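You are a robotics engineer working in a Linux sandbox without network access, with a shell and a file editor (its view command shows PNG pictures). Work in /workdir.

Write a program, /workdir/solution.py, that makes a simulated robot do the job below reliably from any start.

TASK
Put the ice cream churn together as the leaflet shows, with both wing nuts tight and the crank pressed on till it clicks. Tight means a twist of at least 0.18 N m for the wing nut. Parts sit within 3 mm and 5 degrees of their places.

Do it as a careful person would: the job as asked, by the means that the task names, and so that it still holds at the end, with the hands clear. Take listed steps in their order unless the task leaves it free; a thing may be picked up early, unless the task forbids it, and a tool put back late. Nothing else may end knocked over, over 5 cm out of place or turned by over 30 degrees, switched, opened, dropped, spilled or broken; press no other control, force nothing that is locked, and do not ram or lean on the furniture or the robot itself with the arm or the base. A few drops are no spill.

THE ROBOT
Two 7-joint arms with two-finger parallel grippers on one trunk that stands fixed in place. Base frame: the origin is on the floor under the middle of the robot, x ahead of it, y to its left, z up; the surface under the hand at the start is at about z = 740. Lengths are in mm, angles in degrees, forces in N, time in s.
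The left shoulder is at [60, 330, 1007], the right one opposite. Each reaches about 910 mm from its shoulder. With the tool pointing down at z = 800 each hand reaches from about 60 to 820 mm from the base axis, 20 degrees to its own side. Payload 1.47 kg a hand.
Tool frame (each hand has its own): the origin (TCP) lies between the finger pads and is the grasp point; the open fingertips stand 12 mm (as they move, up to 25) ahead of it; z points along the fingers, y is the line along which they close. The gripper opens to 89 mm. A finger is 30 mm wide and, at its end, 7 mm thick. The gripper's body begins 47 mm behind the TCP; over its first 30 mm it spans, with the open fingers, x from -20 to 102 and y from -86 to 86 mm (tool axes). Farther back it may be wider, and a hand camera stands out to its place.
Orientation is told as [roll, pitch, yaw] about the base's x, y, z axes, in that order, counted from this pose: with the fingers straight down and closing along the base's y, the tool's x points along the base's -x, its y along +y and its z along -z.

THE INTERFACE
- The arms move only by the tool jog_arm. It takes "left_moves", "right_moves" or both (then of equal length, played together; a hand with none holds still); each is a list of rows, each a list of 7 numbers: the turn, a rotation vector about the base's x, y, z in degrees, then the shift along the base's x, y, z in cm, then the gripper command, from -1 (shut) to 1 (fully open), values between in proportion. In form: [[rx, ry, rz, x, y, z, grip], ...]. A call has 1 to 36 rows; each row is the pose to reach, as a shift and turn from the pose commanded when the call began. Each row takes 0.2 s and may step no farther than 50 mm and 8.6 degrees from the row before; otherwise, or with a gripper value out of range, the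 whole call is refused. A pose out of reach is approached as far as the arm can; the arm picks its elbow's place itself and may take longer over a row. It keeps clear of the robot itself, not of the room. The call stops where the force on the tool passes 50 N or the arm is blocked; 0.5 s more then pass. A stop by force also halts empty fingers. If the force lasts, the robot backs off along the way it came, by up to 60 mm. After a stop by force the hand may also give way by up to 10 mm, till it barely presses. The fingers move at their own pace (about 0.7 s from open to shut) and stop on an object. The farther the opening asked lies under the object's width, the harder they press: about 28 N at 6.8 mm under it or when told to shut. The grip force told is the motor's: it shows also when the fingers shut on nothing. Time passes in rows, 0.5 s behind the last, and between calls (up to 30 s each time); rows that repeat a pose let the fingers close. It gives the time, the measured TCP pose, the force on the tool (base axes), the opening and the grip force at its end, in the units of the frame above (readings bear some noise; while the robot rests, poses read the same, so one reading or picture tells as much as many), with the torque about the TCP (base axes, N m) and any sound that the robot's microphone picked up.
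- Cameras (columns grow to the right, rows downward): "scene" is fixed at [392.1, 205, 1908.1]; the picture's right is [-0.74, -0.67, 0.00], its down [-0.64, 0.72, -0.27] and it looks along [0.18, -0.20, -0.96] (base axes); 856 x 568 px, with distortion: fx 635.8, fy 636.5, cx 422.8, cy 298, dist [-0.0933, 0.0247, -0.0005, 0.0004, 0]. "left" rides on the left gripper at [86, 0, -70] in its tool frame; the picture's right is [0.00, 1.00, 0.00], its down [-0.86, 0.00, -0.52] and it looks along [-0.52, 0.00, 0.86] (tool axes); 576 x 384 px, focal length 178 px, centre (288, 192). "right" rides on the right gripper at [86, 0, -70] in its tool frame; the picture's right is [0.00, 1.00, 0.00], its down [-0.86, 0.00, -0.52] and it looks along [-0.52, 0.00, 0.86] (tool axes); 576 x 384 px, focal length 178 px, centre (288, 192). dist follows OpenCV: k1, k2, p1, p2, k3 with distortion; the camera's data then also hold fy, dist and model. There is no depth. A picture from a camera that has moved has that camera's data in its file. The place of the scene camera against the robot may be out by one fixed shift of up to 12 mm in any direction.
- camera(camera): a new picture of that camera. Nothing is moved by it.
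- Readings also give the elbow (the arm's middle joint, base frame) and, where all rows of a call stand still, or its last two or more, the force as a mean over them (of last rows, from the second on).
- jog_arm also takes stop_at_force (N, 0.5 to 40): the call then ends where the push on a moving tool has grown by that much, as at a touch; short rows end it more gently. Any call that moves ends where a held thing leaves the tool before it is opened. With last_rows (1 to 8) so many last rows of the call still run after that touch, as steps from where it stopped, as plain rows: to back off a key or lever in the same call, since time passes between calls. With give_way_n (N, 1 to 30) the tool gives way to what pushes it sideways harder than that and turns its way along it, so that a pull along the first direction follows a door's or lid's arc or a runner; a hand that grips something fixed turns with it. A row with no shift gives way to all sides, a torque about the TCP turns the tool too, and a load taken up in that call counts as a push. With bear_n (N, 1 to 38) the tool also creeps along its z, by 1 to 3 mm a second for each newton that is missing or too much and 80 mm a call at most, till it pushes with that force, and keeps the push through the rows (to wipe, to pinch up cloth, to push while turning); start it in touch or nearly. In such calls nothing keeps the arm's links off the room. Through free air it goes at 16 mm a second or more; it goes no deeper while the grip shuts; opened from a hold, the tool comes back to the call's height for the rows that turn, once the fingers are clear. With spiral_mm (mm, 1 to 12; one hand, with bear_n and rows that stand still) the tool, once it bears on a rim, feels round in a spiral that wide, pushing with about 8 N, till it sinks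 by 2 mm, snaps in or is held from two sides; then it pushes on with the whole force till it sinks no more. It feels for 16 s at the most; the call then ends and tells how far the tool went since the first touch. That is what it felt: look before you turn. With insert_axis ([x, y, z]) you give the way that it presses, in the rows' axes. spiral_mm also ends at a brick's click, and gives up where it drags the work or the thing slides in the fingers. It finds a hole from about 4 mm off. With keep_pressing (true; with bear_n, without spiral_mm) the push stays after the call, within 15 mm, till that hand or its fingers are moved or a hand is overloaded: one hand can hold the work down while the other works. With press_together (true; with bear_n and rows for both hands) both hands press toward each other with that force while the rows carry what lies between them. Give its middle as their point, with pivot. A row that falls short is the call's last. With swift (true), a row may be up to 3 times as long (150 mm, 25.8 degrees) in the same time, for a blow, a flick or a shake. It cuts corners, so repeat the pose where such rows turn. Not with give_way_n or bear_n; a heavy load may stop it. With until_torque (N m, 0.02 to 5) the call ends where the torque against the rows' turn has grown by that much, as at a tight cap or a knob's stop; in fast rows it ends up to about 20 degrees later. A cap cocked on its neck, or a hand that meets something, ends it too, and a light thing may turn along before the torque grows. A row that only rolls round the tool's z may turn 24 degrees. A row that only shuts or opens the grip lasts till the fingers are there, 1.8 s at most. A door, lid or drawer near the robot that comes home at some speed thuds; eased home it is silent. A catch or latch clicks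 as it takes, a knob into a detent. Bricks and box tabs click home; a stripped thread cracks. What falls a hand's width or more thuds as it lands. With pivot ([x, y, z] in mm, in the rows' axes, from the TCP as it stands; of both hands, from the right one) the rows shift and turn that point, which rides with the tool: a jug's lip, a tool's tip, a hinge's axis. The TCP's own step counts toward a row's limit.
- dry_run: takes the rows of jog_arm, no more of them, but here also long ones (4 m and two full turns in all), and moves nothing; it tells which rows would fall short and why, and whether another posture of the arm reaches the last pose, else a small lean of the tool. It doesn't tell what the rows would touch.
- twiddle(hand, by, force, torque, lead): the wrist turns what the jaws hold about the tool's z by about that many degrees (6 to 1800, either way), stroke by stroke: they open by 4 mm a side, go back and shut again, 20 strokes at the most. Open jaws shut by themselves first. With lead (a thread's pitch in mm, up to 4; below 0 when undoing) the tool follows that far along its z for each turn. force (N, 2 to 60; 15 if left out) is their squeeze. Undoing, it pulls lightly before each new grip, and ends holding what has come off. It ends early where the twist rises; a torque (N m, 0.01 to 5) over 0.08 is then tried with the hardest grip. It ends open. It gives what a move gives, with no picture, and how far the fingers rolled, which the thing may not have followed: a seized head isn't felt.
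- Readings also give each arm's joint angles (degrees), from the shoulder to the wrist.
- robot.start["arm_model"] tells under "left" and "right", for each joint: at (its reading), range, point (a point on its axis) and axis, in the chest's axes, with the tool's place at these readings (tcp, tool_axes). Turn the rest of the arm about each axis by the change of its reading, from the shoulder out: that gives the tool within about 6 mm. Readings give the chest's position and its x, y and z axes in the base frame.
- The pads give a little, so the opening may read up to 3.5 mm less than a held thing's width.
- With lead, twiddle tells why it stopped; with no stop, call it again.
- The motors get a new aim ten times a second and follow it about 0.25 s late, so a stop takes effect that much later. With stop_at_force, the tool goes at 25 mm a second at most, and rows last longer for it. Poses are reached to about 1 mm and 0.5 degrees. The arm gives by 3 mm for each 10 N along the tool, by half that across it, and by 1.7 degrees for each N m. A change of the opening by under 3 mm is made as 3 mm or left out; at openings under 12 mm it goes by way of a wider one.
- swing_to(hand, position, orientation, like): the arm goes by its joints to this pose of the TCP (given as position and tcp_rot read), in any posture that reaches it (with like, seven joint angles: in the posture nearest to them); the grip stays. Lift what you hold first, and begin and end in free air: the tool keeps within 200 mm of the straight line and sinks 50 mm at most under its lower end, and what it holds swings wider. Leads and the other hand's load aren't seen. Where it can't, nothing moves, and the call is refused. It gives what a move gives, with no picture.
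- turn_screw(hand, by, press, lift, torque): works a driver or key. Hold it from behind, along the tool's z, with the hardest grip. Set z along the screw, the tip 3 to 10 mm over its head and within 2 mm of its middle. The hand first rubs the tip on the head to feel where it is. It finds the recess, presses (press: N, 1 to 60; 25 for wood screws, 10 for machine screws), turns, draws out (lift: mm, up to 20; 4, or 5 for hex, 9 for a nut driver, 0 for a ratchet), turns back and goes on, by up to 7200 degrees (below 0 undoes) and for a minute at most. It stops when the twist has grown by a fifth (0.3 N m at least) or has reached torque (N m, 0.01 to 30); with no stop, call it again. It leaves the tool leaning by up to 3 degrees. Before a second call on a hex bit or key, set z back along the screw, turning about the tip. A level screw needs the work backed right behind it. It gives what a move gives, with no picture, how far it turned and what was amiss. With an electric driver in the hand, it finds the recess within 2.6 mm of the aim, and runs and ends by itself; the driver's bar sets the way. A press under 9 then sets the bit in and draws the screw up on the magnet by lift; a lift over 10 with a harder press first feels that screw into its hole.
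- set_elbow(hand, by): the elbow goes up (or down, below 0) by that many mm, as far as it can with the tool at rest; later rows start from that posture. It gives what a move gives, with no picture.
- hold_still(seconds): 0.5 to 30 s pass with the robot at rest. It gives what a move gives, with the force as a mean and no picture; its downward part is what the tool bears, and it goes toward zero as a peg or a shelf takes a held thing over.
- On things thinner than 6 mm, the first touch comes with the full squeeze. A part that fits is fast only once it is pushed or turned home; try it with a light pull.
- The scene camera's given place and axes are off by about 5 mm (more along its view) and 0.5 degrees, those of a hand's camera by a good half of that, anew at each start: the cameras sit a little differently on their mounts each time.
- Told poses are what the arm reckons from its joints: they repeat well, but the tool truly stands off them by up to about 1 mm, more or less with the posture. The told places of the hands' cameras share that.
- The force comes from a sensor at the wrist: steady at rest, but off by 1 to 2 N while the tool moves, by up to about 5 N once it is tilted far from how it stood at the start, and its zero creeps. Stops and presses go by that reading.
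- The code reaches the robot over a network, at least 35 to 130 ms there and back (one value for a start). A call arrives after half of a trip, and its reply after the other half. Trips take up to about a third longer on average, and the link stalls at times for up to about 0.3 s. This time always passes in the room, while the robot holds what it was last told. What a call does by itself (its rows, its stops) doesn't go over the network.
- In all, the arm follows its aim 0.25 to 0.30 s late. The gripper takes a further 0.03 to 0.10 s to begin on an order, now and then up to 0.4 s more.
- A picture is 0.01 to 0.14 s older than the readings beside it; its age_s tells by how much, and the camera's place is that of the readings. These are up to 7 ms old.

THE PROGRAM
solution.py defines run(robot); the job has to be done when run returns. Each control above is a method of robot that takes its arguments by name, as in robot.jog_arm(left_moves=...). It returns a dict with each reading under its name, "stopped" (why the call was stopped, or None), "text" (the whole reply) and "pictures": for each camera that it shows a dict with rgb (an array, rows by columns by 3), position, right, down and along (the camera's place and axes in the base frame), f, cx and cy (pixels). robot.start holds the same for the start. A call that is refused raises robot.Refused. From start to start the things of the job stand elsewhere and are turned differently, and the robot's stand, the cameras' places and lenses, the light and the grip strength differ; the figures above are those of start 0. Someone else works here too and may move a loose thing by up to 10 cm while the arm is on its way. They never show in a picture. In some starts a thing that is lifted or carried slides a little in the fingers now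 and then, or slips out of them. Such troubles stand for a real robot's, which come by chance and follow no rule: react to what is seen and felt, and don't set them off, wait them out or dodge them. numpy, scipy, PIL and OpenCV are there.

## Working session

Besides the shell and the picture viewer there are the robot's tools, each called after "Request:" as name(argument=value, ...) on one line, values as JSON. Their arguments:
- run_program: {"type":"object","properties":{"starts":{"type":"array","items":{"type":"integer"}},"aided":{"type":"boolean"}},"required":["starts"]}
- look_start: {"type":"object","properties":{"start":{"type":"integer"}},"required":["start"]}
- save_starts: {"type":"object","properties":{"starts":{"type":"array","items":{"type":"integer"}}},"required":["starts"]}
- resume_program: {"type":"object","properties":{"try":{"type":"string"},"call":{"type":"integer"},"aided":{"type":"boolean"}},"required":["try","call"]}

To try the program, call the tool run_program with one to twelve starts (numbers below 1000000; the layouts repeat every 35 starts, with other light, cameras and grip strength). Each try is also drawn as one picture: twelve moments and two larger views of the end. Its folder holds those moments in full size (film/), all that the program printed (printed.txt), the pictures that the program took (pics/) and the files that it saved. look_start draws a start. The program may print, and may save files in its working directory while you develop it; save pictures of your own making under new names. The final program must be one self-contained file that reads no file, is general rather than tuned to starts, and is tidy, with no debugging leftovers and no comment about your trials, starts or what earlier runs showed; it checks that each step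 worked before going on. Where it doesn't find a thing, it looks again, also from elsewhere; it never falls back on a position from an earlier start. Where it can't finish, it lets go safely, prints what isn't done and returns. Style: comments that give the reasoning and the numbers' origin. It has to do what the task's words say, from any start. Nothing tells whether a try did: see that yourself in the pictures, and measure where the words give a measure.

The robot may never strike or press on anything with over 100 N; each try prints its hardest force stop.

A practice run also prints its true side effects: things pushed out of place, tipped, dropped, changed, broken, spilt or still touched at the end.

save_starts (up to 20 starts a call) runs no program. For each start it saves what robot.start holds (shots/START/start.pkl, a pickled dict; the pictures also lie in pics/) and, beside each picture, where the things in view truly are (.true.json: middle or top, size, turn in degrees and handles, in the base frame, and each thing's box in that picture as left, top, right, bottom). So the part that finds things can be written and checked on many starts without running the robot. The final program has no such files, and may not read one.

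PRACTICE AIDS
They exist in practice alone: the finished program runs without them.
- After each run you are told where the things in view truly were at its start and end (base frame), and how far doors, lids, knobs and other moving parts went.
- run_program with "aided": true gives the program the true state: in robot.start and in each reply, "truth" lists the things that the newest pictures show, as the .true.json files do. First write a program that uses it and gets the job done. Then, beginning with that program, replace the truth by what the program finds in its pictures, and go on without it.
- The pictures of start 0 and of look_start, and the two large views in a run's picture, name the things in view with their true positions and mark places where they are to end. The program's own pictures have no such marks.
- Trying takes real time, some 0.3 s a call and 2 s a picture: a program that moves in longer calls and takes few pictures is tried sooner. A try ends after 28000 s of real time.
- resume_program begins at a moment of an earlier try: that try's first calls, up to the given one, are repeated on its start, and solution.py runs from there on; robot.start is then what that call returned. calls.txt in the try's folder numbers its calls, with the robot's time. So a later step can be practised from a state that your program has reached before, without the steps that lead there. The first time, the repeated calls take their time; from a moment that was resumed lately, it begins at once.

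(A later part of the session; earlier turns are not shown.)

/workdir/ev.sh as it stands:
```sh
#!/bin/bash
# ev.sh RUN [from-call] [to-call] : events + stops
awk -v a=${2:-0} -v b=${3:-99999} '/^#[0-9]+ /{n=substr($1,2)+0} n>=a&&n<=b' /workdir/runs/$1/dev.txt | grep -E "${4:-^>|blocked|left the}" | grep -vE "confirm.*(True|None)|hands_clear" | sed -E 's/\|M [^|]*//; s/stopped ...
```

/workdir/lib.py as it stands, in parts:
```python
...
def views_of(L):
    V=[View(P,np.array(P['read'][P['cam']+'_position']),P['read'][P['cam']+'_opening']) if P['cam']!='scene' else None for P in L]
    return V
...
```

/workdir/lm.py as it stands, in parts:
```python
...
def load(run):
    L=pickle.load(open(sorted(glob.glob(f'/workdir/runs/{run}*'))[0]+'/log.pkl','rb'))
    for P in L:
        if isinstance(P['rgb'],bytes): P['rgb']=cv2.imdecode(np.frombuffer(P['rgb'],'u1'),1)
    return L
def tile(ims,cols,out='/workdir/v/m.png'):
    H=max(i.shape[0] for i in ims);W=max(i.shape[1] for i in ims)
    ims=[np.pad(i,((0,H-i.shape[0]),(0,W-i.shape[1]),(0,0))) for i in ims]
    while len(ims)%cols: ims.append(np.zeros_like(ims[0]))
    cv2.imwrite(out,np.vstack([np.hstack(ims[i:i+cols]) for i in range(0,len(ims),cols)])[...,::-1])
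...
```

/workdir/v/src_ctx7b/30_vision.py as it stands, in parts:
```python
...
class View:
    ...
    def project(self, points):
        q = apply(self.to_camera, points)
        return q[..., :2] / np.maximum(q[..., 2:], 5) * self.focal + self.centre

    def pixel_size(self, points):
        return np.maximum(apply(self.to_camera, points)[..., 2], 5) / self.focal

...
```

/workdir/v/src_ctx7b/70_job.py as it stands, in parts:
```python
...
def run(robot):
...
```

Request:
run_program(starts=[58,68,70,72,73,74,75,77,78,79,80,81], aided=true)

```text
start 58: the program ran to its end; ended at 1419 s after 786 calls; force stops 0; side effects: none; picture: runs/028_start58/film.png
truly, at the start (base frame, mm): cream can middle [775.0, 129.0, 792.0], turned -61.0 degrees; dasher middle [461.0, 231.0, 809.0], turned 115.0 degrees; can lid middle [388.0, 6.0, 752.0], turned -159.0 degrees; gear bridge middle [778.0, -427.0, 761.0], turned 89.0 degrees; wing nut middle [673.0, -448.0, 747.0], turned 106.0 degrees; wing nut middle [629.0, -295.0, 747.0], turned 61.0 degrees; crank middle [469.0, -331.0, 752.0], turned -102.0 degrees; ice cream pail middle [655.0, -100.0, 816.0], turned -90.0 degrees
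truly, at the end (base frame, mm): cream can middle [654.0, -94.0, 804.0], turned -156.0 degrees; can lid middle [654.0, -94.0, 861.0], turned -179.0 degrees; gear bridge middle [654.0, -94.0, 898.0], turned 90.0 degrees; wing nut middle [655.0, 2.0, 896.0], turned 28.0 degrees; wing nut middle [654.0, -192.0, 896.0], turned 80.0 degrees; crank middle [656.0, -125.0, 929.0], turned -87.0 degrees
can: it slipped out of the fingers
bridge: it slipped out of the fingers
bridge: it slipped out of the fingers
crank: it slipped out of the fingers
crank: it slipped out of the fingers
crank: it slipped out of the fingers
The churn is put together.

start 68: the program ran to its end; ended at 1205 s after 697 calls; force stops 0; side effects: none; picture: runs/028_start68/film.png
truly, at the start (base frame, mm): cream can middle [673.0, 105.0, 792.0], turned -30.0 degrees; dasher middle [668.0, 291.0, 809.0], turned 25.0 degrees; can lid middle [430.0, 49.0, 752.0], turned 6.0 degrees; gear bridge middle [609.0, -352.0, 761.0], turned 90.0 degrees; wing nut middle [474.0, -188.0, 747.0], turned 118.0 degrees; wing nut middle [772.0, -264.0, 747.0], turned 11.0 degrees; crank middle [431.0, -334.0, 752.0], turned -22.0 degrees; ice cream pail middle [605.0, -100.0, 816.0], turned -90.0 degrees
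truly, at the end (base frame, mm): cream can middle [606.0, -101.0, 804.0], turned -51.0 degrees; can lid middle [606.0, -101.0, 861.0], turned -23.0 degrees; gear bridge middle [606.0, -101.0, 898.0], turned 90.0 degrees; wing nut middle [605.0, -4.0, 896.0], turned 107.0 degrees; wing nut middle [606.0, -198.0, 896.0], turned 124.0 degrees; crank middle [607.0, -132.0, 929.0], turned -88.0 degrees; wafer tin middle [665.0, 460.0, 800.0], turned -62.0 degrees
dasher: it slipped out of the fingers
lid: it slipped out of the fingers
right wing nut: it slipped out of the fingers
left wing nut: it slipped out of the fingers
crank: it slipped out of the fingers
The churn is put together.

start 70: the program ran to its end; ended at 1218 s after 685 calls; force stops 0; side effects: none; picture: runs/028_start70/film.png
truly, at the start (base frame, mm): cream can middle [753.0, 233.0, 792.0], turned -37.0 degrees; dasher middle [591.0, 313.0, 809.0], turned 73.0 degrees; can lid middle [579.0, 209.0, 752.0], turned 76.0 degrees; gear bridge middle [478.0, -16.0, 761.0], turned 69.0 degrees; wing nut middle [680.0, -325.0, 747.0], turned -80.0 degrees; wing nut middle [826.0, -259.0, 747.0], turned 85.0 degrees; crank middle [689.0, -212.0, 752.0], turned 106.0 degrees
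truly, at the end (base frame, mm): cream can middle [656.0, -2.0, 804.0], turned -79.0 degrees; can lid middle [655.0, -2.0, 861.0], turned 43.0 degrees; gear bridge middle [656.0, -1.0, 898.0], turned 90.0 degrees; wing nut middle [656.0, -99.0, 896.0], turned 179.0 degrees; wing nut middle [655.0, 95.0, 896.0], turned 65.0 degrees; crank middle [657.0, -32.0, 929.0], turned -89.0 degrees
can: it has been moved
left wing nut: the fingers did not close on it
left wing nut: the fingers did not close on it
The churn is put together.

start 72: the program ran to its end; ended at 1287 s after 757 calls; force stops 0; side effects: none; picture: runs/028_start72/film.png
truly, at the start (base frame, mm): cream can middle [559.0, 86.0, 792.0], turned 49.0 degrees; dasher middle [380.0, 177.0, 809.0], turned 44.0 degrees; can lid middle [633.0, 253.0, 752.0], turned 144.0 degrees; gear bridge middle [605.0, -358.0, 761.0], turned -121.0 degrees; wing nut middle [435.0, -72.0, 747.0], turned -66.0 degrees; wing nut middle [764.0, -28.0, 747.0], turned 41.0 degrees; crank middle [757.0, -362.0, 752.0], turned -91.0 degrees; ice cream pail middle [605.0, -100.0, 816.0], turned -90.0 degrees
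truly, at the end (base frame, mm): cream can middle [605.0, -99.0, 804.0], turned 4.0 degrees; can lid middle [606.0, -100.0, 861.0], turned 112.0 degrees; gear bridge middle [606.0, -100.0, 898.0], turned -91.0 degrees; wing nut middle [603.0, -197.0, 896.0], turned -113.0 degrees; wing nut middle [607.0, -3.0, 896.0], turned 10.0 degrees; crank middle [606.0, -131.0, 929.0], turned -89.0 degrees; wafer tin middle [665.0, 460.0, 800.0], turned -62.0 degrees
can: it slipped out of the fingers
right wing nut: there is no free way
right wing nut: the fingers did not close on it
right wing nut: it has been moved
left wing nut: it slipped out of the fingers
left wing nut: it slipped out of the fingers
crank: it slipped out of the fingers
The churn is put together.

start 73: the program ran to its end; ended at 861 s after 460 calls; force stops 0; side effects: none; picture: runs/028_start73/film.png
truly, at the start (base frame, mm): cream can middle [505.0, -25.0, 792.0], turned 39.0 degrees; dasher middle [760.0, 278.0, 809.0], turned 164.0 degrees; can lid middle [613.0, 159.0, 752.0], turned 155.0 degrees; gear bridge middle [734.0, -447.0, 761.0], turned -76.0 degrees; wing nut middle [468.0, -171.0, 747.0], turned -164.0 degrees; wing nut middle [464.0, -237.0, 747.0], turned 44.0 degrees; crank middle [670.0, -277.0, 752.0], turned 27.0 degrees; ice cream pail middle [655.0, -100.0, 816.0], turned -90.0 degrees
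truly, at the end (base frame, mm): cream can middle [655.0, -99.0, 804.0], turned 40.0 degrees; can lid middle [656.0, -100.0, 861.0], turned 164.0 degrees; gear bridge middle [655.0, -99.0, 898.0], turned -91.0 degrees; wing nut middle [656.0, -3.0, 896.0], turned 55.0 degrees; wing nut middle [654.0, -197.0, 896.0], turned 77.0 degrees; crank middle [655.0, -130.0, 929.0], turned -90.0 degrees
The churn is put together.

start 74: the program ran to its end; ended at 456 s after 350 calls; force stops 0; side effects: none; picture: runs/028_start74/film.png
truly, at the start (base frame, mm): cream can middle [711.0, 125.0, 792.0], turned -100.0 degrees; dasher middle [706.0, 283.0, 809.0], turned 108.0 degrees; can lid middle [492.0, 208.0, 752.0], turned 128.0 degrees; gear bridge middle [652.0, -324.0, 761.0], turned -64.0 degrees; wing nut middle [410.0, -114.0, 747.0], turned 122.0 degrees; wing nut middle [760.0, -295.0, 747.0], turned 94.0 degrees; crank middle [491.0, -359.0, 752.0], turned -132.0 degrees; wafer tin middle [715.0, 510.0, 800.0], turned -62.0 degrees
truly, at the end (base frame, mm): cream can middle [654.0, -51.0, 804.0], turned -146.0 degrees; dasher middle [706.0, 283.0, 809.0], turned 108.0 degrees; gear bridge middle [652.0, -324.0, 761.0], turned -64.0 degrees; wing nut middle [410.0, -114.0, 747.0], turned 122.0 degrees; wing nut middle [760.0, -295.0, 747.0], turned 94.0 degrees; crank middle [491.0, -359.0, 752.0], turned -132.0 degrees
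dasher: there is no free way
dasher: there is no free way
dasher: there is no free way
dasher: there is no free way
dasher: there is no free way
dasher: there is no free way
dasher: there is no free way
dasher: there is no free way
dasher: there is no free way
dasher: there is no free way
dasher: there is no free way
dasher: there is no free way
dasher: there is no free way
dasher: there is no free way
dasher: there is no free way
dasher: there is no free way
dasher: there is no free way
dasher: there is no free way
dasher: there is no free way
dasher: there is no free way
Not done: the dasher is not on; the lid is not on; the bridge is not on; the right wing nut is not on; the left wing nut is not on; the crank is not on

start 75: the program ran to its end; ended at 1688 s after 898 calls; force stops 0; side effects: none; picture: runs/028_start75/film.png
truly, at the start (base frame, mm): cream can middle [457.0, 288.0, 792.0], turned 31.0 degrees; dasher middle [537.0, 412.0, 809.0], turned 15.0 degrees; can lid middle [585.0, 217.0, 752.0], turned -130.0 degrees; gear bridge middle [714.0, -254.0, 761.0], turned -65.0 degrees; wing nut middle [458.0, -336.0, 747.0], turned -79.0 degrees; wing nut middle [543.0, -375.0, 747.0], turned 45.0 degrees; crank middle [358.0, -105.0, 752.0], turned 24.0 degrees; ice cream pail middle [605.0, 0.0, 816.0], turned -90.0 degrees
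truly, at the end (base frame, mm): cream can middle [606.0, 0.0, 804.0], turned 7.0 degrees; can lid middle [607.0, 0.0, 861.0], turned 176.0 degrees; gear bridge middle [608.0, 1.0, 898.0], turned -91.0 degrees; wing nut middle [608.0, 97.0, 896.0], turned -22.0 degrees; wing nut middle [606.0, -97.0, 896.0], turned 76.0 degrees; crank middle [607.0, -30.0, 929.0], turned -91.0 degrees
dasher: it slipped out of the fingers
dasher: it does not go in
left wing nut: it slipped out of the fingers
left wing nut: it slipped out of the fingers
left wing nut: it has been moved
left wing nut: it has been moved
left wing nut: it slipped out of the fingers
left wing nut: the left wing nut is not to be seen
The churn is put together.

start 77: the program ran to its end; ended at 1325 s after 764 calls; force stops 0; side effects: none; picture: runs/028_start77/film.png
truly, at the start (base frame, mm): cream can middle [538.0, 189.0, 792.0], turned -35.0 degrees; dasher middle [452.0, -100.0, 809.0], turned 64.0 degrees; can lid middle [758.0, 152.0, 752.0], turned -8.0 degrees; gear bridge middle [695.0, -318.0, 761.0], turned 179.0 degrees; wing nut middle [667.0, -428.0, 747.0], turned -34.0 degrees; wing nut middle [531.0, -114.0, 747.0], turned 58.0 degrees; crank middle [796.0, -117.0, 752.0], turned -95.0 degrees; ice cream pail middle [655.0, -100.0, 816.0], turned -90.0 degrees
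truly, at the end (base frame, mm): cream can middle [618.0, -98.0, 804.0], turned -25.0 degrees; can lid middle [618.0, -97.0, 861.0], turned -43.0 degrees; gear bridge middle [618.0, -98.0, 898.0], turned -91.0 degrees; wing nut middle [617.0, -195.0, 896.0], turned 25.0 degrees; wing nut middle [618.0, -1.0, 896.0], turned -167.0 degrees; crank middle [622.0, -129.0, 929.0], turned -82.0 degrees
right wing nut: there is no free way
right wing nut: it slipped out of the fingers
right wing nut: it slipped out of the fingers
right wing nut: it slipped out of the fingers
left wing nut: it slipped out of the fingers
left wing nut: it slipped out of the fingers
crank: it slipped out of the fingers
crank: it slipped out of the fingers
The churn is put together.

start 78: the program ran to its end; ended at 1245 s after 691 calls; force stops 0; side effects: none; picture: runs/028_start78/film.png
truly, at the start (base frame, mm): cream can middle [506.0, 183.0, 792.0], turned -167.0 degrees; dasher middle [608.0, 34.0, 809.0], turned 94.0 degrees; can lid middle [487.0, 2.0, 752.0], turned 176.0 degrees; gear bridge middle [750.0, -405.0, 761.0], turned 96.0 degrees; wing nut middle [521.0, -222.0, 747.0], turned 48.0 degrees; wing nut middle [460.0, -78.0, 747.0], turned -44.0 degrees; crank middle [420.0, -176.0, 752.0], turned 118.0 degrees; ice cream pail middle [655.0, -150.0, 816.0], turned -90.0 degrees
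truly, at the end (base frame, mm): cream can middle [656.0, -151.0, 804.0], turned -179.0 degrees; can lid middle [656.0, -150.0, 861.0], turned 140.0 degrees; gear bridge middle [657.0, -152.0, 898.0], turned 90.0 degrees; wing nut middle [656.0, -248.0, 896.0], turned 40.0 degrees; wing nut middle [657.0, -54.0, 896.0], turned 26.0 degrees; crank middle [657.0, -183.0, 929.0], turned -89.0 degrees
lid: it has been moved
right wing nut: there is no free way
right wing nut: there is no free way
right wing nut: it slipped out of the fingers
right wing nut: there is no free way
right wing nut: there is no free way
right wing nut: it slipped out of the fingers
The churn is put together.

start 79: the program ran to its end; ended at 978 s after 534 calls; force stops 0; side effects: none; picture: runs/028_start79/film.png
truly, at the start (base frame, mm): cream can middle [627.0, 149.0, 792.0], turned -166.0 degrees; dasher middle [797.0, 157.0, 809.0], turned 54.0 degrees; can lid middle [515.0, 28.0, 752.0], turned 75.0 degrees; gear bridge middle [737.0, -312.0, 761.0], turned -81.0 degrees; wing nut middle [450.0, -209.0, 747.0], turned 142.0 degrees; wing nut middle [581.0, -116.0, 747.0], turned -121.0 degrees; crank middle [516.0, -176.0, 752.0], turned 92.0 degrees; ice cream pail middle [705.0, -50.0, 816.0], turned -90.0 degrees
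truly, at the end (base frame, mm): cream can middle [671.0, -50.0, 804.0], turned 158.0 degrees; can lid middle [671.0, -50.0, 861.0], turned 102.0 degrees; gear bridge middle [671.0, -50.0, 898.0], turned -88.0 degrees; wing nut middle [672.0, -148.0, 896.0], turned 104.0 degrees; wing nut middle [667.0, 46.0, 896.0], turned 89.0 degrees; crank middle [669.0, -81.0, 929.0], turned -92.0 degrees
crank: it slipped out of the fingers
The churn is put together.

start 80: the program ran to its end; ended at 842 s after 443 calls; force stops 0; side effects: none; picture: runs/028_start80/film.png
truly, at the start (base frame, mm): cream can middle [440.0, 123.0, 792.0], turned -173.0 degrees; dasher middle [552.0, 420.0, 809.0], turned -143.0 degrees; can lid middle [712.0, 280.0, 752.0], turned -109.0 degrees; gear bridge middle [631.0, -195.0, 761.0], turned -97.0 degrees; wing nut middle [723.0, -80.0, 747.0], turned -12.0 degrees; wing nut middle [457.0, -8.0, 747.0], turned -113.0 degrees; crank middle [332.0, -75.0, 752.0], turned -52.0 degrees; ice cream pail middle [605.0, 100.0, 816.0], turned -90.0 degrees
truly, at the end (base frame, mm): cream can middle [604.0, 99.0, 804.0], turned -179.0 degrees; can lid middle [605.0, 99.0, 861.0], turned -105.0 degrees; gear bridge middle [605.0, 100.0, 898.0], turned -91.0 degrees; wing nut middle [602.0, 4.0, 896.0], turned 83.0 degrees; wing nut middle [607.0, 198.0, 896.0], turned 86.0 degrees; crank middle [605.0, 69.0, 929.0], turned -90.0 degrees; toffee tin middle [665.0, -460.0, 790.0], turned -118.0 degrees
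The churn is put together.

start 81: the program ran to its end; ended at 853 s after 458 calls; force stops 0; side effects: none; picture: runs/028_start81/film.png
truly, at the start (base frame, mm): cream can middle [380.0, 23.0, 792.0], turned 168.0 degrees; dasher middle [752.0, 106.0, 809.0], turned 147.0 degrees; can lid middle [610.0, 188.0, 752.0], turned -23.0 degrees; gear bridge middle [690.0, -399.0, 761.0], turned 108.0 degrees; wing nut middle [410.0, -155.0, 747.0], turned -78.0 degrees; wing nut middle [543.0, -277.0, 747.0], turned 105.0 degrees; crank middle [738.0, -128.0, 752.0], turned -107.0 degrees; ice cream pail middle [605.0, -100.0, 816.0], turned -90.0 degrees
truly, at the end (base frame, mm): cream can middle [606.0, -99.0, 804.0], turned 162.0 degrees; can lid middle [606.0, -99.0, 861.0], turned -50.0 degrees; gear bridge middle [606.0, -99.0, 898.0], turned 92.0 degrees; wing nut middle [604.0, -2.0, 896.0], turned 41.0 degrees; wing nut middle [608.0, -196.0, 896.0], turned 72.0 degrees; crank middle [606.0, -130.0, 929.0], turned -89.0 degrees; wafer tin middle [665.0, 460.0, 800.0], turned -62.0 degrees
The churn is put together.
```

```bash
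cd /workdir; cat > sh.sh <<'E'
#!/bin/bash
# sh.sh RUN from to : moves with joints
awk -v a=$2 -v b=$3 '/^#[0-9]+ /{n=substr($1,2)+0} n>=a&&n<=b' /workdir/runs/$1/dev.txt | grep -vE "${4:-^> (confirm|find |hover|check)| pic }" | sed -E 's/\|M [^|]*//g; s/stopped in row//; s/hand would fall short//; s/\(1 is at the shoulder\)//; s/another posture.*//; s/right wing nut/Rnut/; s/left wing nut/Lnut/' | cut -c1-${W:-165}
E
chmod +x sh.sh; grep -n -m1 '>!!' runs/028_start74/dev.txt;  ./sh.sh 028_start74 28 90
```

```text
175:>!! dasher: there is no free way
#29 72 l 22 |p 679.1 138.9 896.3|a 97.8 -24.7 0.2|F 0.8 0.1 0.5|o 88.7|J 1 33 12 88 21 54 97|  
#30 73 l 4 |p 708.4 130.0 873.6|a 117.5 -25.1 -0.0|F 0.6 0.1 0.7|o 88.7|J 7 36 7 89 23 41 114|  
#32 74 l 2 |p 708.6 129.1 873.6|a 117.5 -25.1 -0.0|F 0.3 -0.7 0.4|o 88.7|J 7 36 7 89 23 41 114|  
#33 78 l 12 {'stop_at_force': 6}|p 708.6 129.2 827.2|a 117.5 -25.1 -0.0|F 0.7 -0.4 0.9|o 88.7|J 7 40 8 90 24 36 112|  
#34 79 l 1 |p 708.6 129.3 827.2|a 117.5 -25.1 0.1|F 0.8 -0.3 0.8|o 71.2|J 7 40 8 90 24 36 112|  
#35 81 l 3 |p 708.4 129.2 866.5|a 117.5 -25.1 0.1|F 0.3 -0.6 -1.0|o 71.2|J 7 36 7 90 24 40 114|  
#37 86 l 22 |p 549.0 115.0 849.8|a 20.5 23.1 0.0|F 0.8 -0.1 -1.0|o 71.2|J 21 14 7 125 -38 31 79|  
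#38 90 l 17 |p 454.4 76.2 811.6|a -62.2 65.0 0.3|F 0.8 -0.6 -1.2|o 71.2|J -65 77 69 134 -176 6 82|  
#40 91 l 2 |p 454.2 76.5 798.8|a -62.7 64.4 0.3|F 0.7 -0.7 -0.6|o 71.2|J -64 79 67 133 -173 5 77|  
#41 94 l 11 {'stop_at_force': 3}|p 454.6 76.7 780.8|a -62.8 64.6 0.3|F 1.2 -0.8 0.8|o 71.2|J -68 89 62 133 -158 7 51|  11 (left hand): FORCE;  
#42 95 l 1 |p 454.6 76.7 780.8|a -62.7 64.6 0.3|F 0.9 -0.7 0.4|o 88.7|J -68 89 62 133 -158 8 51|  
#43 96 l 3 |p 443.0 97.9 819.1|a -62.6 64.5 0.2|F 1.1 -0.9 0.5|o 88.7|J -73 82 65 139 -151 5 49|  
#45 102 l 22 |p 299.8 479.9 1050.3|a 0.1 -0.1 0.2|F 0.4 0.0 0.2|o 88.7|J -141 62 139 134 -36 100 11|  
#46 103 l 1 |p 299.8 480.0 1050.3|a 0.1 -0.1 0.2|F 0.6 0.1 0.3|o 88.7|J -141 62 139 134 -36 100 11|  
#47 107 l swing_to0 {'position': [300.0, 480.0, 1050.0], 'orientation': [0, 0, 180], 'like': [-32, -39, 0, 137, 0, 82, -32]}|p 300.2 479.6 1050.0|a -0.0 0.2 0.0|F 0.
> advance ===== can #47
#49 110 l 12 |p 458.3 150.8 940.0|a -34.8 19.9 0.0|F 0.6 0.1 0.7|o 88.7|J -6 -18 29 145 23 34 -29|  
#52 112 l 6 |p 367.0 19.6 939.6|a -34.7 19.9 0.0|F 1.1 0.1 0.4|o 88.7|J -1 -24 48 145 24 34 -6|  
> plan can L11 l lean0@471,45 c1.9 az-63 t-20 r0>az-43 t70 px0 d13.0 w72 
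#56 115 l 1 |p 367.2 19.8 939.5|a -34.7 19.9 0.0|F 0.9 0.3 0.4|o 88.7|J -1 -24 47 145 24 34 -6|  
#58 118 l 10 |p 474.9 49.0 839.6|a -62.8 -20.0 -0.1|F 0.3 -0.2 0.1|o 88.7|J 4 35 41 98 -29 77 -7|  
#60 119 l 2 |p 474.9 48.9 839.6|a -62.8 -20.0 0.0|F 0.5 0.1 0.2|o 88.7|J 4 35 41 98 -29 77 -7|  
#61 122 l 16 {'stop_at_force': 6}|p 474.6 49.5 779.4|a -62.8 -20.0 0.0|F 0.5 0.4 0.0|o 88.7|J 5 41 39 99 -34 71 -4|  
#62 124 l 1 |p 474.6 49.7 779.7|a -62.8 -20.0 0.0|F -0.1 0.7 0.2|o 71.2|J 5 41 39 99 -34 71 -4|  
#63 126 l 3 |p 474.4 49.6 819.3|a -62.8 -20.0 0.0|F 0.3 0.3 -1.8|o 71.2|J 4 37 41 98 -31 75 -6|  
#65 129 l 15 |p 467.6 48.1 822.1|a -43.0 69.8 0.1|F 0.9 -0.6 -0.9|o 71.2|J 2 46 25 150 -15 -77 -22|  
#67 130 l 2 |p 468.1 47.8 807.3|a -43.0 70.2 -0.1|F 1.3 -0.8 -0.8|o 71.2|J 3 50 24 149 -16 -79 -23|  
#68 133 l 11 {'stop_at_force': 3}|p 468.4 48.2 791.2|a -43.0 70.1 -0.1|F 1.0 -0.6 1.0|o 71.2|J 4 54 23 147 -17 -80 -24|  11 (left hand): FORCE;  
#69 134 l 1 |p 468.5 48.2 791.2|a -43.0 70.1 -0.1|F 1.0 -0.6 1.1|o 88.4|J 4 53 23 147 -17 -80 -24|  
#70 136 l 3 |p 448.7 65.5 828.5|a -43.1 70.1 -0.1|F 1.1 -0.1 0.2|o 88.4|J 1 45 24 155 -16 -81 -22|  
#72 141 l 22 |p 310.3 452.3 1037.9|a -2.2 2.4 -0.2|F 0.4 -0.1 0.4|o 88.4|J -19 -42 -6 141 -3 79 -25|  
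#73 142 l 2 |p 298.7 479.7 1050.3|a 0.3 0.2 0.1|F 0.5 -0.1 0.2|o 88.4|J -21 -40 -8 137 -5 82 -26|  
> advance ===== can #73
#75 145 l 12 |p 458.9 150.4 940.1|a -34.7 19.9 -0.2|F 0.4 -0.2 0.4|o 88.4|J 6 -17 18 145 17 33 -24|  
#78 147 l 6 |p 367.5 19.4 940.6|a -34.5 19.9 -0.1|F 0.6 0.1 0.1|o 88.4|J 11 -20 36 145 14 32 2|  
#81 158 l 15 |p 299.0 480.0 1050.3|a 0.3 -0.2 0.1|F 0.5 0.1 0.1|o 88.4|J -14 -40 -12 137 -8 83 -23|  
> plan can L11 r lean90@439,3 c2.0 az12 t-25 r0>az52 t65 px-0 d13.0 w72 [6s]
#84 159 r 1 |p 300.5 -479.9 1049.6|a 0.1 0.1 0.1|F -0.1 0.0 -0.2|o 88.7|J -4 -42 -20 136 -13 84 -18|  
#86 164 r 20 |p 472.3 46.8 872.8|a 12.7 -24.9 0.1|F -0.4 0.0 0.1|o 88.7|J 28 43 16 71 1 89 28|  
#88 165 r 2 |p 472.4 46.5 873.2|a 12.7 -24.8 0.1|F -0.5 -0.2 0.0|o 88.7|J 28 43 16 72 1 89 28|  
#89 168 r 12 {'stop_at_force': 6}|p 472.1 46.4 828.0|a 12.6 -24.8 0.1|F -0.3 0.1 -0.1|o 88.7|J 28 45 15 75 1 83 28|  
#90 170 r 1 |p 472.2 46.5 828.0|a 12.6 -24.8 0.1|F -0.3 0.2 0.1|o 71.6|J 28 45 15 75 1 83 28|  
```

```bash
cd /workdir; W=170 ./ev.sh 028_start77 1 9999 '^>' | grep -v 'confirm' | tail -32
```

```text
> find crank False max0.66 last0.17 w(12,)  [2s]
> plan crank L11 r lean90@404,148 c4.9 az-5 t10 r0>az90 t10 px0 d8.9 w24 [12s]
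> hover True roll-0 (820.2 -87.7 751.9) yaw-95 lean90.0 
> check_hold crank pinch moved -0.3 -0.2 0.3 turn 0.4 -1.2 0.5 agree 0.65 err 1.2 -0.4 -0.9 t88 y-1 
> advance ===== crank #632
> find crank False max0.60 last0.00 w(12,)  [2s]
> plan crank L11 l lean0@482,81 c5.1 az-91 t-25 r0>az-91 t65 px3 d7.2 w24 
> hover True roll0 (405.0 149.0 751.9) yaw-0 lean89.9 
>!! crank: it slipped out of the fingers
> advance ===== crank #656
> look_for ===== crank #656
> find crank True max0.79 last0.34 w(250,) (404.7 125.9 739.9) yaw-17 lean0.0 err 0.3 -0.4 -0.1 t0 y-17 [3s]
> find crank False max0.80 last0.11 w(12,)  [2s]
> plan crank L11 r M c3.7 az73 t5 r0>az0 t5 px0 d7.0 w24 [7s]
> hover True roll-0 (405.6 125.3 739.9) yaw-17 lean0.0 
>!! crank: it slipped out of the fingers
> advance ===== crank #686
> look_for ===== crank #686
> find crank True max0.66 last0.13 w(250,) (331.2 69.4 751.9) yaw-28 lean90.0 err 0.2 -1.1 -0.1 t88 y-28 [3s]
> find crank False max0.62 last0.00 w(12,)  [2s]
> plan crank L11 r lean0@434,157 c4.8 az62 t60 r0>az2 t-30 px-10 d13.0 w24 
> hover True roll-0 (332.2 69.6 752.0) yaw-27 lean90.0 
> check_hold crank pinch moved -1.9 -0.5 0.6 turn 0.2 -1.6 1.2 agree 0.71 err -1.7 -0.5 0.2 t2 y-89 
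> advance ===== crank #720
> find crank False max0.70 last0.00 w(12,)  [3s]
> plan crank L11 r M c3.8 az37 t-0 r0>az35 t-0 px3 d7.0 w24 [6s]
> hover True roll-0 (435.9 156.1 740.3) yaw-89 lean0.2 
> check_hold crank pinch moved 0.6 0.0 -0.8 turn 0.3 -0.2 -0.2 agree 0.80 err -0.3 -0.7 0.9 t0 y-89 
> check_hold crank pinch moved 0.0 0.1 -0.1 turn 0.0 0.1 0.0 agree 0.82 err 0.3 -0.6 1.6 t0 y-90 
> find_off_table crank True n17 (615.7 -99.5 904.1) yaw-82 lean1.5 0.64 err -2.4 -1.9 -2.4 t0 y-82 
> misfit crank 1.65 local (1.6 -2.3 -3.0) yaw8 lean1.5 err -2.4 -1.9 -2.4 t0 y-82 
>!! The churn is put together.
```

```bash
cd /workdir; ./sh.sh 028_start74 90 150;  W=200 ./sh.sh 028_start77 738 764 'zzz' | sed -E 's/\|J [^|]*//'; grep -E '^#7(5[0-9]) ' runs/028_start77/dev.txt | grep -oE '^#[0-9]+|M [^|]*' | paste -sd' '
```

```text
#90 170 r 1 |p 472.2 46.5 828.0|a 12.6 -24.8 0.1|F -0.3 0.2 0.1|o 71.6|J 28 45 15 75 1 83 28|  
#91 171 r 3 |p 471.9 46.6 867.9|a 12.7 -24.8 0.1|F 0.0 -0.2 -1.5|o 71.6|J 28 43 16 72 1 88 28|  
#93 176 r 19 |p 449.6 17.3 807.9|a 52.7 65.1 -0.4|F -0.6 -0.2 -1.5|o 71.6|J 74 55 -43 142 -20 -81 32|  
#95 177 r 2 |p 449.6 16.9 792.8|a 52.7 65.5 -0.6|F -0.5 -0.2 -1.5|o 71.6|J 72 58 -41 140 -17 -83 32|  
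#96 180 r 11 {'stop_at_force': 3}|p 450.1 17.1 777.2|a 52.6 65.7 -0.6|F -0.5 -0.3 0.2|o 71.6|J 71 61 -39 138 -16 -84 31|  11 (right hand): FORCE;  
#97 180 r 1 |p 449.1 16.6 776.9|a 52.7 65.7 -0.6|F -0.3 -0.3 0.2|o 88.7|J 71 61 -39 138 -16 -84 31|  
#98 182 r 3 |p 434.2 -3.4 815.2|a 52.6 65.3 -0.5|F -0.4 -0.2 0.2|o 88.7|J 73 53 -43 147 -20 -84 30|  
#100 187 r 20 |p 299.8 -480.7 1049.9|a -0.0 -0.4 0.3|F 0.0 -0.3 0.2|o 88.7|J 92 13 -134 113 -170 -77 135|  
#101 192 r swing_to0 {'position': [300.0, -480.0, 1050.0], 'orientation': [0, 0, 180], 'like': [-32, -39, 0, 137, 0, 82, -32]}|p 299.7 -479.7 1050.1|a 0.2 0.2 0.0|F 
> advance ===== can #101
#103 196 l 12 |p 459.0 150.3 940.4|a -34.5 19.9 0.2|F 0.4 -0.1 0.1|o 88.4|J 13 -16 10 145 12 32 -20|  
#106 197 l 6 |p 367.6 19.0 940.1|a -34.5 19.9 0.2|F 0.9 0.2 0.7|o 88.4|J 18 -18 28 145 8 32 6|  
> plan can L11 l M c6.4 az-127 t65 r0>az179 t-25 px0 d10.0 w72 [2s]
#110 202 l 1 |p 367.8 19.3 940.2|a -34.5 19.9 0.2|F 0.8 0.2 0.3|o 88.4|J 18 -18 28 145 8 32 6|  
#112 206 l 19 |p 503.8 79.6 843.1|a -126.9 64.6 -0.3|F 0.1 -0.8 0.3|o 88.4|J 21 43 -18 93 60 98 -146|  
#114 208 l 2 |p 504.9 79.0 843.1|a -126.7 64.6 -0.3|F 0.1 -0.8 0.2|o 88.4|J 21 43 -18 93 60 98 -146|  
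#115 211 l 16 {'stop_at_force': 6}|p 505.1 79.4 780.0|a -126.7 64.6 -0.3|F 0.3 -0.6 0.5|o 88.4|J 20 51 -17 90 62 95 -150|  
#116 213 l 1 |p 505.2 79.5 779.8|a -126.7 64.6 -0.3|F -0.2 -0.2 1.5|o 70.7|J 20 51 -17 90 62 95 -150|  
#117 214 l 3 |p 504.6 79.1 819.7|a -126.7 64.9 -0.0|F 0.0 -1.2 -1.7|o 70.7|J 20 46 -17 92 61 97 -148|  
#119 220 l 22 |p 650.7 -49.4 1010.9|a 179.3 -25.2 0.3|F 0.5 0.3 -1.5|o 70.7|J 54 32 -25 77 -1 52 -145|  
#120 221 l 1 |p 650.5 -49.2 1011.3|a 179.3 -25.1 0.3|F 0.4 0.4 -1.5|o 70.7|J 54 32 -25 77 -1 52 -145|  
#122 222 l 2 |p 649.7 -49.5 1010.3|a 179.3 -26.1 0.9|F 0.5 0.3 -1.3|o 70.7|J 55 31 -25 79 -1 50 -144|  
#123 224 l 5 |p 649.1 -50.6 878.7|a 179.4 -25.7 0.8|F 0.4 0.1 -1.3|o 70.7|J 55 39 -24 89 0 33 -142|  
#125 225 l 2 |p 649.1 -50.3 878.4|a 179.4 -25.9 1.3|F 0.6 0.2 -1.1|o 70.7|J 55 39 -24 90 0 33 -142|  
#126 226 l 2 |p 648.9 -49.3 873.4|a 179.4 -25.9 1.3|F 0.7 0.3 -0.9|o 70.7|J 55 39 -24 90 0 32 -142|  
#127 229 l 13 {'stop_at_force': 7}|p 649.8 -50.1 852.1|a 179.4 -25.9 1.1|F 0.3 0.2 3.8|o 70.7|J 55 41 -24 90 2 30 -142|  
#128 231 l 1 |p 649.7 -49.9 852.1|a 179.3 -25.9 1.2|F 0.9 0.1 0.3|o 88.4|J 55 41 -24 90 2 30 -142|  
#129 233 l 3 |p 638.5 -49.6 892.0|a 179.3 -25.9 1.2|F 0.5 0.0 0.2|o 88.4|J 57 36 -25 92 -0 33 -142|  
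#130 234 l 2 |p 640.3 -49.8 896.3|a 179.3 -25.9 1.2|F 0.5 -0.1 0.4|o 88.4|J 56 36 -25 91 -0 34 -142|  
> find_off_table can True n1 (653.5 -50.8 751.4) yaw-167 lean0.6 0.65 err 0.0 0.1 -0.0 t0 y-146 
> misfit can 0.34 local (0.7 -1.6 -0.2) yaw-76 lean0.6 err 0.0 0.1 -0.0 t0 y-146 
> advance ===== dasher #131
> look_for ===== dasher #131
#132 dry 32 left : row 31.. (row 31: joint 2.. at its end ; short by 5.0 mm and 102.0 degrees; 
#133 dry 35 left : row 34.. (row 34: joint 2.. at its end ; short by 5.0 mm and 102.0 degrees; 
#134 dry 34 left : row 33.. (row 33: joint 2.. at its end ; short by 5.0 mm and 103.0 degrees; 
#135 dry 36 left : row 35.. (row 35: joint 2.. at its end ; short by 10.0 mm and 102.0 degrees; 
>!! dasher: there is no free way
> hands_clear 
#136 236 l 1 |p 640.3 -49.7 896.1|a 179.3 -25.9 1.2|F 0.5 0.2 0.5|o 88.4|J 56 36 -25 91 -0 34 -142|  
#137 238 l 3 |p 629.8 -48.7 940.2|a 179.3 -25.9 1.2|F 0.2 0.2 0.1|o 88.4|J 58 31 -26 91 -2 39 -141|  
#138 dry 27 left : row 26.. (row 26: joint 2.. at its end ; short by 11.0 mm and 146.0 degrees; 
#139 dry 36 left : row 35.. (row 35: joint 2.. at its end ; short by 8.0 mm and 146.0 degrees; 
#140 dry 31 left : row 30.. (row 30: joint 2.. at its end ; short by 9.0 mm and 146.0 degrees; 
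#141 dry 32 left : row 31.. (row 31: joint 2.. at its end ; short by 15.0 mm and 144.0 degrees; 
> advance ===== dasher #141
> look_for ===== dasher #141
#142 dry 32 left : row 31.. (row 31: joint 2.. at its end ; short by 3.0 mm and 103.0 degrees; 
#143 dry 34 left : row 33.. (row 33: joint 2.. at its end ; short by 3.0 mm and 102.0 degrees; 
#144 dry 36 left : row 35.. (row 35: joint 2.. at its end ; short by 3.0 mm and 103.0 degrees; 
#145 dry 36 left : row 28.. (row 28: joint 7 at its end ; short by 3.0 mm and 97.0 degrees; 
>!! dasher: there is no free way
> hands_clear 
#146 244 l 1 |p 629.8 -48.7 940.0|a 179.3 -25.9 1.2|F 0.1 0.3 0.4|o 88.4|J 58 31 -26 91 -2 39 -141|  
#147 245 l 3 |p 620.0 -48.1 984.1|a 179.4 -25.9 1.2|F 0.4 0.3 0.4|o 88.4|J 60 27 -28 90 -3 44 -141|  
#148 dry 29 left : row 28.. (row 28: joint 2.. at its end ; short by 15.0 mm and 145.0 degrees; 
#149 dry 36 left : row 35.. (row 35: joint 2.. at its end ; short by 7.0 mm and 146.0 degrees; 
#150 dry 34 left : row 33.. (row 33: joint 2.. at its end ; short by 9.0 mm and 146.0 degrees; 
#738 pic 105 right 
> confirm crank True max0.51 last0.51 d 0.9 -1.0 -0.0 err -0.6 -1.0 0.1 t0 y-88 
> hover True roll-0 (435.9 156.1 740.3) yaw-89 lean0.2 
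#739 1283 r 2 |p 433.1 154.3 818.5|a 35.9 -0.0 0.0|F 0.2 0.2 0.9|o 41.6|  
#740 1286 r 12 {'stop_at_force': 6}|p 432.9 154.9 770.4|a 35.9 -0.0 0.0|F 0.3 0.3 1.1|o 41.6|  
#741 1287 r 1 |p 432.9 154.7 770.5|a 35.9 -0.0 0.0|F 0.3 0.0 1.5|o 23.6|  
#742 1288 r 3 |p 432.8 153.8 810.5|a 35.9 -0.0 0.1|F 0.0 0.4 0.7|o 23.6|  
#744 1292 r 16 |p 615.4 -99.9 968.4|a 35.2 -0.4 0.1|F 0.4 0.0 0.3|o 23.6|  
#745 pic 106 right 
> check_hold crank pinch moved 0.6 0.0 -0.8 turn 0.3 -0.2 -0.2 agree 0.80 err -0.3 -0.7 0.9 t0 y-89 
> confirm pail True max0.75 last0.75 d -0.3 1.0 0.2 err 1.0 0.4 0.1 t0 y-90 
#746 1294 r 2 |p 614.2 -100.2 968.8|a 34.6 0.1 -0.2|F 0.3 0.3 0.5|o 23.6|  
#747 1295 r 2 |p 614.1 -99.7 958.0|a 34.6 0.1 -0.1|F 0.1 0.3 0.5|o 23.6|  
#748 pic 107 right 
> check_hold crank pinch moved 0.0 0.1 -0.1 turn 0.0 0.1 0.0 agree 0.82 err 0.3 -0.6 1.6 t0 y-90 
> confirm pail True max0.76 last0.76 d -0.1 -0.3 0.0 err 1.0 0.1 0.1 t0 y-90 
#749 1296 r 2 |p 614.2 -99.7 958.2|a 34.6 0.1 -0.1|F 0.0 0.2 0.6|o 23.6|  
#750 1297 r 2 |p 614.3 -100.4 953.3|a 34.6 0.1 -0.1|F 0.1 0.4 0.6|o 23.6|  
#751 1300 r 11 {'stop_at_force': 7}|p 614.7 -99.8 939.0|a 34.6 0.1 -0.1|F 0.0 0.1 1.9|o 23.6|  11 (right hand): FORCE;  
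#752 1306 r 24 {'stop_at_force': 15}|p 615.3 -99.2 938.5|a 34.4 0.1 -0.5|F -1.0 -0.3 11.4|o 22.8|  
#753 1306 r 1 {'stop_at_force': 7}|p 615.3 -99.2 938.5|a 34.6 0.1 -0.5|F -0.8 -0.1 11.2|o 22.8|  
#754 1307 r 1 |p 614.8 -99.2 938.8|a 34.5 -0.2 -0.4|F -0.1 0.0 2.0|o 23.6|  
#755 1310 r 14 {'stop_at_force': 15}|p 615.3 -98.9 938.3|a 34.5 -0.0 -0.7|F -2.8 -2.2 14.2|o 23.6|  
#756 1315 r 18 {'stop_at_force': 24}|p 615.2 -99.5 936.9|a 34.3 0.2 -1.0|F -12.4 -6.7 31.3|o 23.6|  {'heard': 'snap'}
#757 1316 r 1 |p 615.1 -99.3 936.9|a 34.3 -0.0 -1.2|F 1.1 0.2 2.0|o 23.6|  
#758 1316 r 1 |p 614.2 -99.8 936.5|a 34.3 -0.0 -1.2|F 0.1 0.4 1.1|o 41.2|  
#759 1318 r 3 |p 614.2 -99.1 982.1|a 34.3 -0.0 -1.2|F 0.0 0.2 1.1|o 41.2|  
#760 pic 108 right 
> find_off_table crank True n17 (615.7 -99.5 904.1) yaw-82 lean1.5 0.64 err -2.4 -1.9 -2.4 t0 y-82 
> misfit crank 1.65 local (1.6 -2.3 -3.0) yaw8 lean1.5 err -2.4 -1.9 -2.4 t0 y-82 
> hands_clear 
#761 1320 r 1 |p 614.3 -99.2 981.7|a 34.3 -0.0 -1.2|F 0.1 0.4 1.2|o 59.2|  
#762 1321 r 3 |p 614.3 -98.9 1026.5|a 34.3 -0.0 -1.2|F 0.1 0.5 1.0|o 59.2|  
#764 1325 r 16 |p 298.7 -480.6 1049.6|a -0.2 -0.3 -0.0|F 0.2 0.3 1.1|o 59.2|  
>!! The churn is put together.
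#750 M -0.06 0.01 0.01 #751 M -0.02 0.04 0.01 #752 M -0.11 -0.08 -0.07 #753 M -0.14 -0.07 -0.01 #754 M -0.07 -0.06 0.00 #755 M -0.21 0.03 0.01 #756 M -0.36 0.19 -0.07 #757 M 0.09 0.01 -0.01 #758 M -0.07 0.01 0.01 #759 M -0.05 -0.01 0.00
```

```bash
cd /workdir; grep -E '^> (find|confirm|plan|hover) can| pic ' runs/028_start74/dev.txt | head -42 | cut -c1-130; echo; grep -E '^> (find|confirm|plan|hover|find_off_table) can|>!!| pic ' runs/026_start68/dev.txt | sed -n 8,75p | cut -c1-130 | grep -v confirm; cat lm.py
```

```text
#6 pic 0 left ['stopped', 'text', 'taken', 'truth', 'pictures']
#8 pic 1 left 
#10 pic 2 left 
#13 pic 3 right 
#15 pic 4 right 
#17 pic 5 right 
> find can True max0.75 last0.27 w() (709.6 125.5 739.3) yaw-8 lean0.0 err -1.4 0.5 -0.2 t0 y-100 
#21 pic 6 left 
#24 pic 7 left 
> confirm can True max0.69 last0.69 d 0.2 1.1 0.5 err -0.1 0.4 0.3 t0 y-100 
> find can True max0.72 last0.72 w(12,) (710.9 125.6 845.0) yaw-2 lean180.0 err -0.1 0.6 0.4 t0 y-100 
> plan can L11 l lean90@447,92 c4.3 az118 t-25 r0>az-62 t65 px-3 d13.0 w72 [3s]
#31 pic 8 left 
> confirm can True max0.52 last0.52 d 0.3 -0.8 0.1 err 0.2 -0.2 0.6 t0 y-100 
#39 pic 9 left 
#50 pic 10 left 
#53 pic 11 left 
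> confirm can True max0.64 last0.64 d 4.4 3.8 2.3 err -0.1 1.0 -0.0 t90 y27 
> find can False max0.67 last0.18 w(12,)  
> plan can L11 l lean0@471,45 c1.9 az-63 t-20 r0>az-43 t70 px0 d13.0 w72 
#59 pic 12 left 
> confirm can True max0.62 last0.62 d -0.3 0.7 -0.0 err -0.2 1.8 -0.1 t90 y27 
#66 pic 13 left 
#76 pic 14 left 
#79 pic 15 left 
> confirm can True max0.52 last0.52 d -0.5 0.4 1.0 
> find can True max0.58 last0.58 w(12,) (470.8 46.1 845.0) yaw-3 lean180.0 
> plan can L11 r lean90@439,3 c2.0 az12 t-25 r0>az52 t65 px-0 d13.0 w72 [6s]
#87 pic 16 right 
> confirm can True max0.90 last0.90 d -0.8 -0.3 -0.1 
#94 pic 17 right 
#104 pic 18 left 
#107 pic 19 left 
> confirm can True max0.58 last0.58 d 4.7 -3.5 0.8 err 0.3 0.4 0.2 t90 y-37 
> find can False max0.58 last0.17 w(12,)  
> plan can L11 l M c6.4 az-127 t65 r0>az179 t-25 px0 d10.0 w72 [2s]
#113 pic 20 left 
> confirm can True max0.63 last0.63 d 0.8 -0.4 -0.0 err 1.1 -0.0 0.1 t90 y-37 
#121 pic 21 left 
#124 pic 22 left 
#131 pic 23 left 

#21 pic 6 left 
#24 pic 7 left 
> find can False max0.82 last0.82 w(12,)  
> plan can L11 l M c1.6 az-20 t15 r0>az-49 t15 px-3 d13.0 w72 
#30 pic 8 left 
>!! can: it has been moved
#37 pic 9 left 
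#40 pic 10 left 
> find can True max0.80 last0.80 w(250,) (735.0 29.5 845.2) yaw4 lean180.0 err -0.0 -0.5 0.6 t0 y-28 
#43 pic 11 left 
#46 pic 12 left 
> find can False max0.90 last0.90 w(12,)  
> plan can L11 r lean90@527,107 c4.4 az-92 t-30 r0>az28 t60 px-0 d13.0 w72 [3s]
#55 pic 13 right 
#63 pic 14 right 
#72 pic 15 left 
#75 pic 16 left 
> find can False max0.84 last0.14 w(12,)  
> plan can L11 l lean0@573,135 c1.7 az28 t-20 r0>az-32 t70 px-0 d13.0 w72 
#81 pic 17 left 
#88 pic 18 left 
#98 pic 19 left 
#101 pic 20 left 
#104 pic 21 left 
#107 pic 22 left 
> find can True max0.63 last0.63 w(250,) (561.4 141.6 845.0) yaw-10 lean180.0 err 0.4 -1.4 0.5 t180 y91 
#110 pic 23 left 
#113 pic 24 left 
> find can False max0.66 last0.66 w(12,)  
> plan can L11 l lean90@524,150 c1.9 az-21 t-25 r0>az-21 t65 px0 d13.0 w72 [4s]
#119 pic 25 left 
#126 pic 26 left 
#135 pic 27 left 
#138 pic 28 left 
> find can False max0.87 last0.17 w(12,)  
> plan can L11 l lean0@573,132 c1.8 az-21 t-20 r0>az-21 t70 px0 d13.0 w72 
#144 pic 29 left 
>!! can: it slipped out of the fingers
#156 pic 30 left 
#159 pic 31 left 
> find can True max0.58 last0.21 w(250,) (520.0 146.5 776.0) yaw72 lean90.0 err -4.1 -11.0 1.0 t90 y72 
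#162 pic 32 left 
#165 pic 33 left 
> find can False max0.48 last0.16 w(12,)  
> plan can L11 l lean0@573,132 c1.8 az-18 t-20 r0>az-18 t70 px0 d13.0 w72 
#171 pic 34 left 
>!! can: it has been moved
#179 pic 35 left 
#182 pic 36 left 
> find can True max0.71 last0.15 w(250,) (623.9 123.1 775.8) yaw-108 lean90.0 err -0.0 -1.5 0.8 t90 y72 
#185 pic 37 left 
#188 pic 38 left 
> find can False max0.74 last0.14 w(12,)  
> plan can L11 r M c4.1 az-18 t65 r0>az-60 t-25 px3 d13.0 w72 
import pickle,sys,glob,cv2,numpy as np
def load(run):
    L=pickle.load(open(sorted(glob.glob(f'/workdir/runs/{run}*'))[0]+'/log.pkl','rb'))
    for P in L:
        if isinstance(P['rgb'],bytes): P['rgb']=cv2.imdecode(np.frombuffer(P['rgb'],'u1'),1)
    return L
def tile(ims,cols,out='/workdir/v/m.png'):
    H=max(i.shape[0] for i in ims);W=max(i.shape[1] for i in ims)
    ims=[np.pad(i,((0,H-i.shape[0]),(0,W-i.shape[1]),(0,0))) for i in ims]
    while len(ims)%cols: ims.append(np.zeros_like(ims[0]))
    cv2.imwrite(out,np.vstack([np.hstack(ims[i:i+cols]) for i in range(0,len(ims),cols)])[...,::-1])
if __name__=='__main__':
    L=load(sys.argv[1]); cols=int(sys.argv[2]); sc=float(sys.argv[3]); c=None if sys.argv[4]=='-' else list(map(int,sys.argv[4].split(',')))
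    ims=[]
    for n in sys.argv[5:]:
        im=L[int(n)]['rgb']
        if c: im=im[c[1]:c[3],c[0]:c[2]]
        im=cv2.resize(np.ascontiguousarray(im),None,fx=sc,fy=sc,interpolation=cv2.INTER_CUBIC if sc>1 else cv2.INTER_AREA)
        cv2.putText(im,n,(3,14),0,0.5,(255,255,0),1); ims.append(im)
    tile(ims,cols)
```

```bash
cd /workdir; cat > t21.py <<'E'
from lib import *
import sys
def crop(run,n,c):
    L=load(run); P=L[n]; v=views_of([P])[0]; u=v.project(np.array(c,float)).astype(int); r=int(75/v.pixel_size(np.array(c,float)))
    im=np.pad(P['rgb'],((200,200),(200,200),(0,0)))[u[1]-r+200:u[1]+r+200,u[0]-r+200:u[0]+r+200]
    im=cv2.resize(im,(210,210),interpolation=cv2.INTER_CUBIC); cv2.putText(im,f'{run[-2:]}/{n}',(3,14),0,0.5,(255,255,0),1); return im
I=[crop('028_start74',n,(711,125,800)) for n in (1,6,7,8)]+[crop('028_start74',n,(452,95,776)) for n in (10,11)]+[crop('028_start74',n,(471,46,800)) for n in (14,15,16)]+[crop('028_start74',n,(455,25,776)) for n in (18,19,20)]
I+=[crop('026_start68',n,(735,29,800)) for n in (9,10,11,12)]+[crop('026_start68',n,(561,141,800)) for n in (21,22,23,24)]+[crop('026_start68',n,(520,146,776)) for n in (32,33)]+[crop('026_start68',n,(624,123,776)) for n in (37,38)]
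tile(I,6)
E
python3 t21.py
```

```text
(no output)
```

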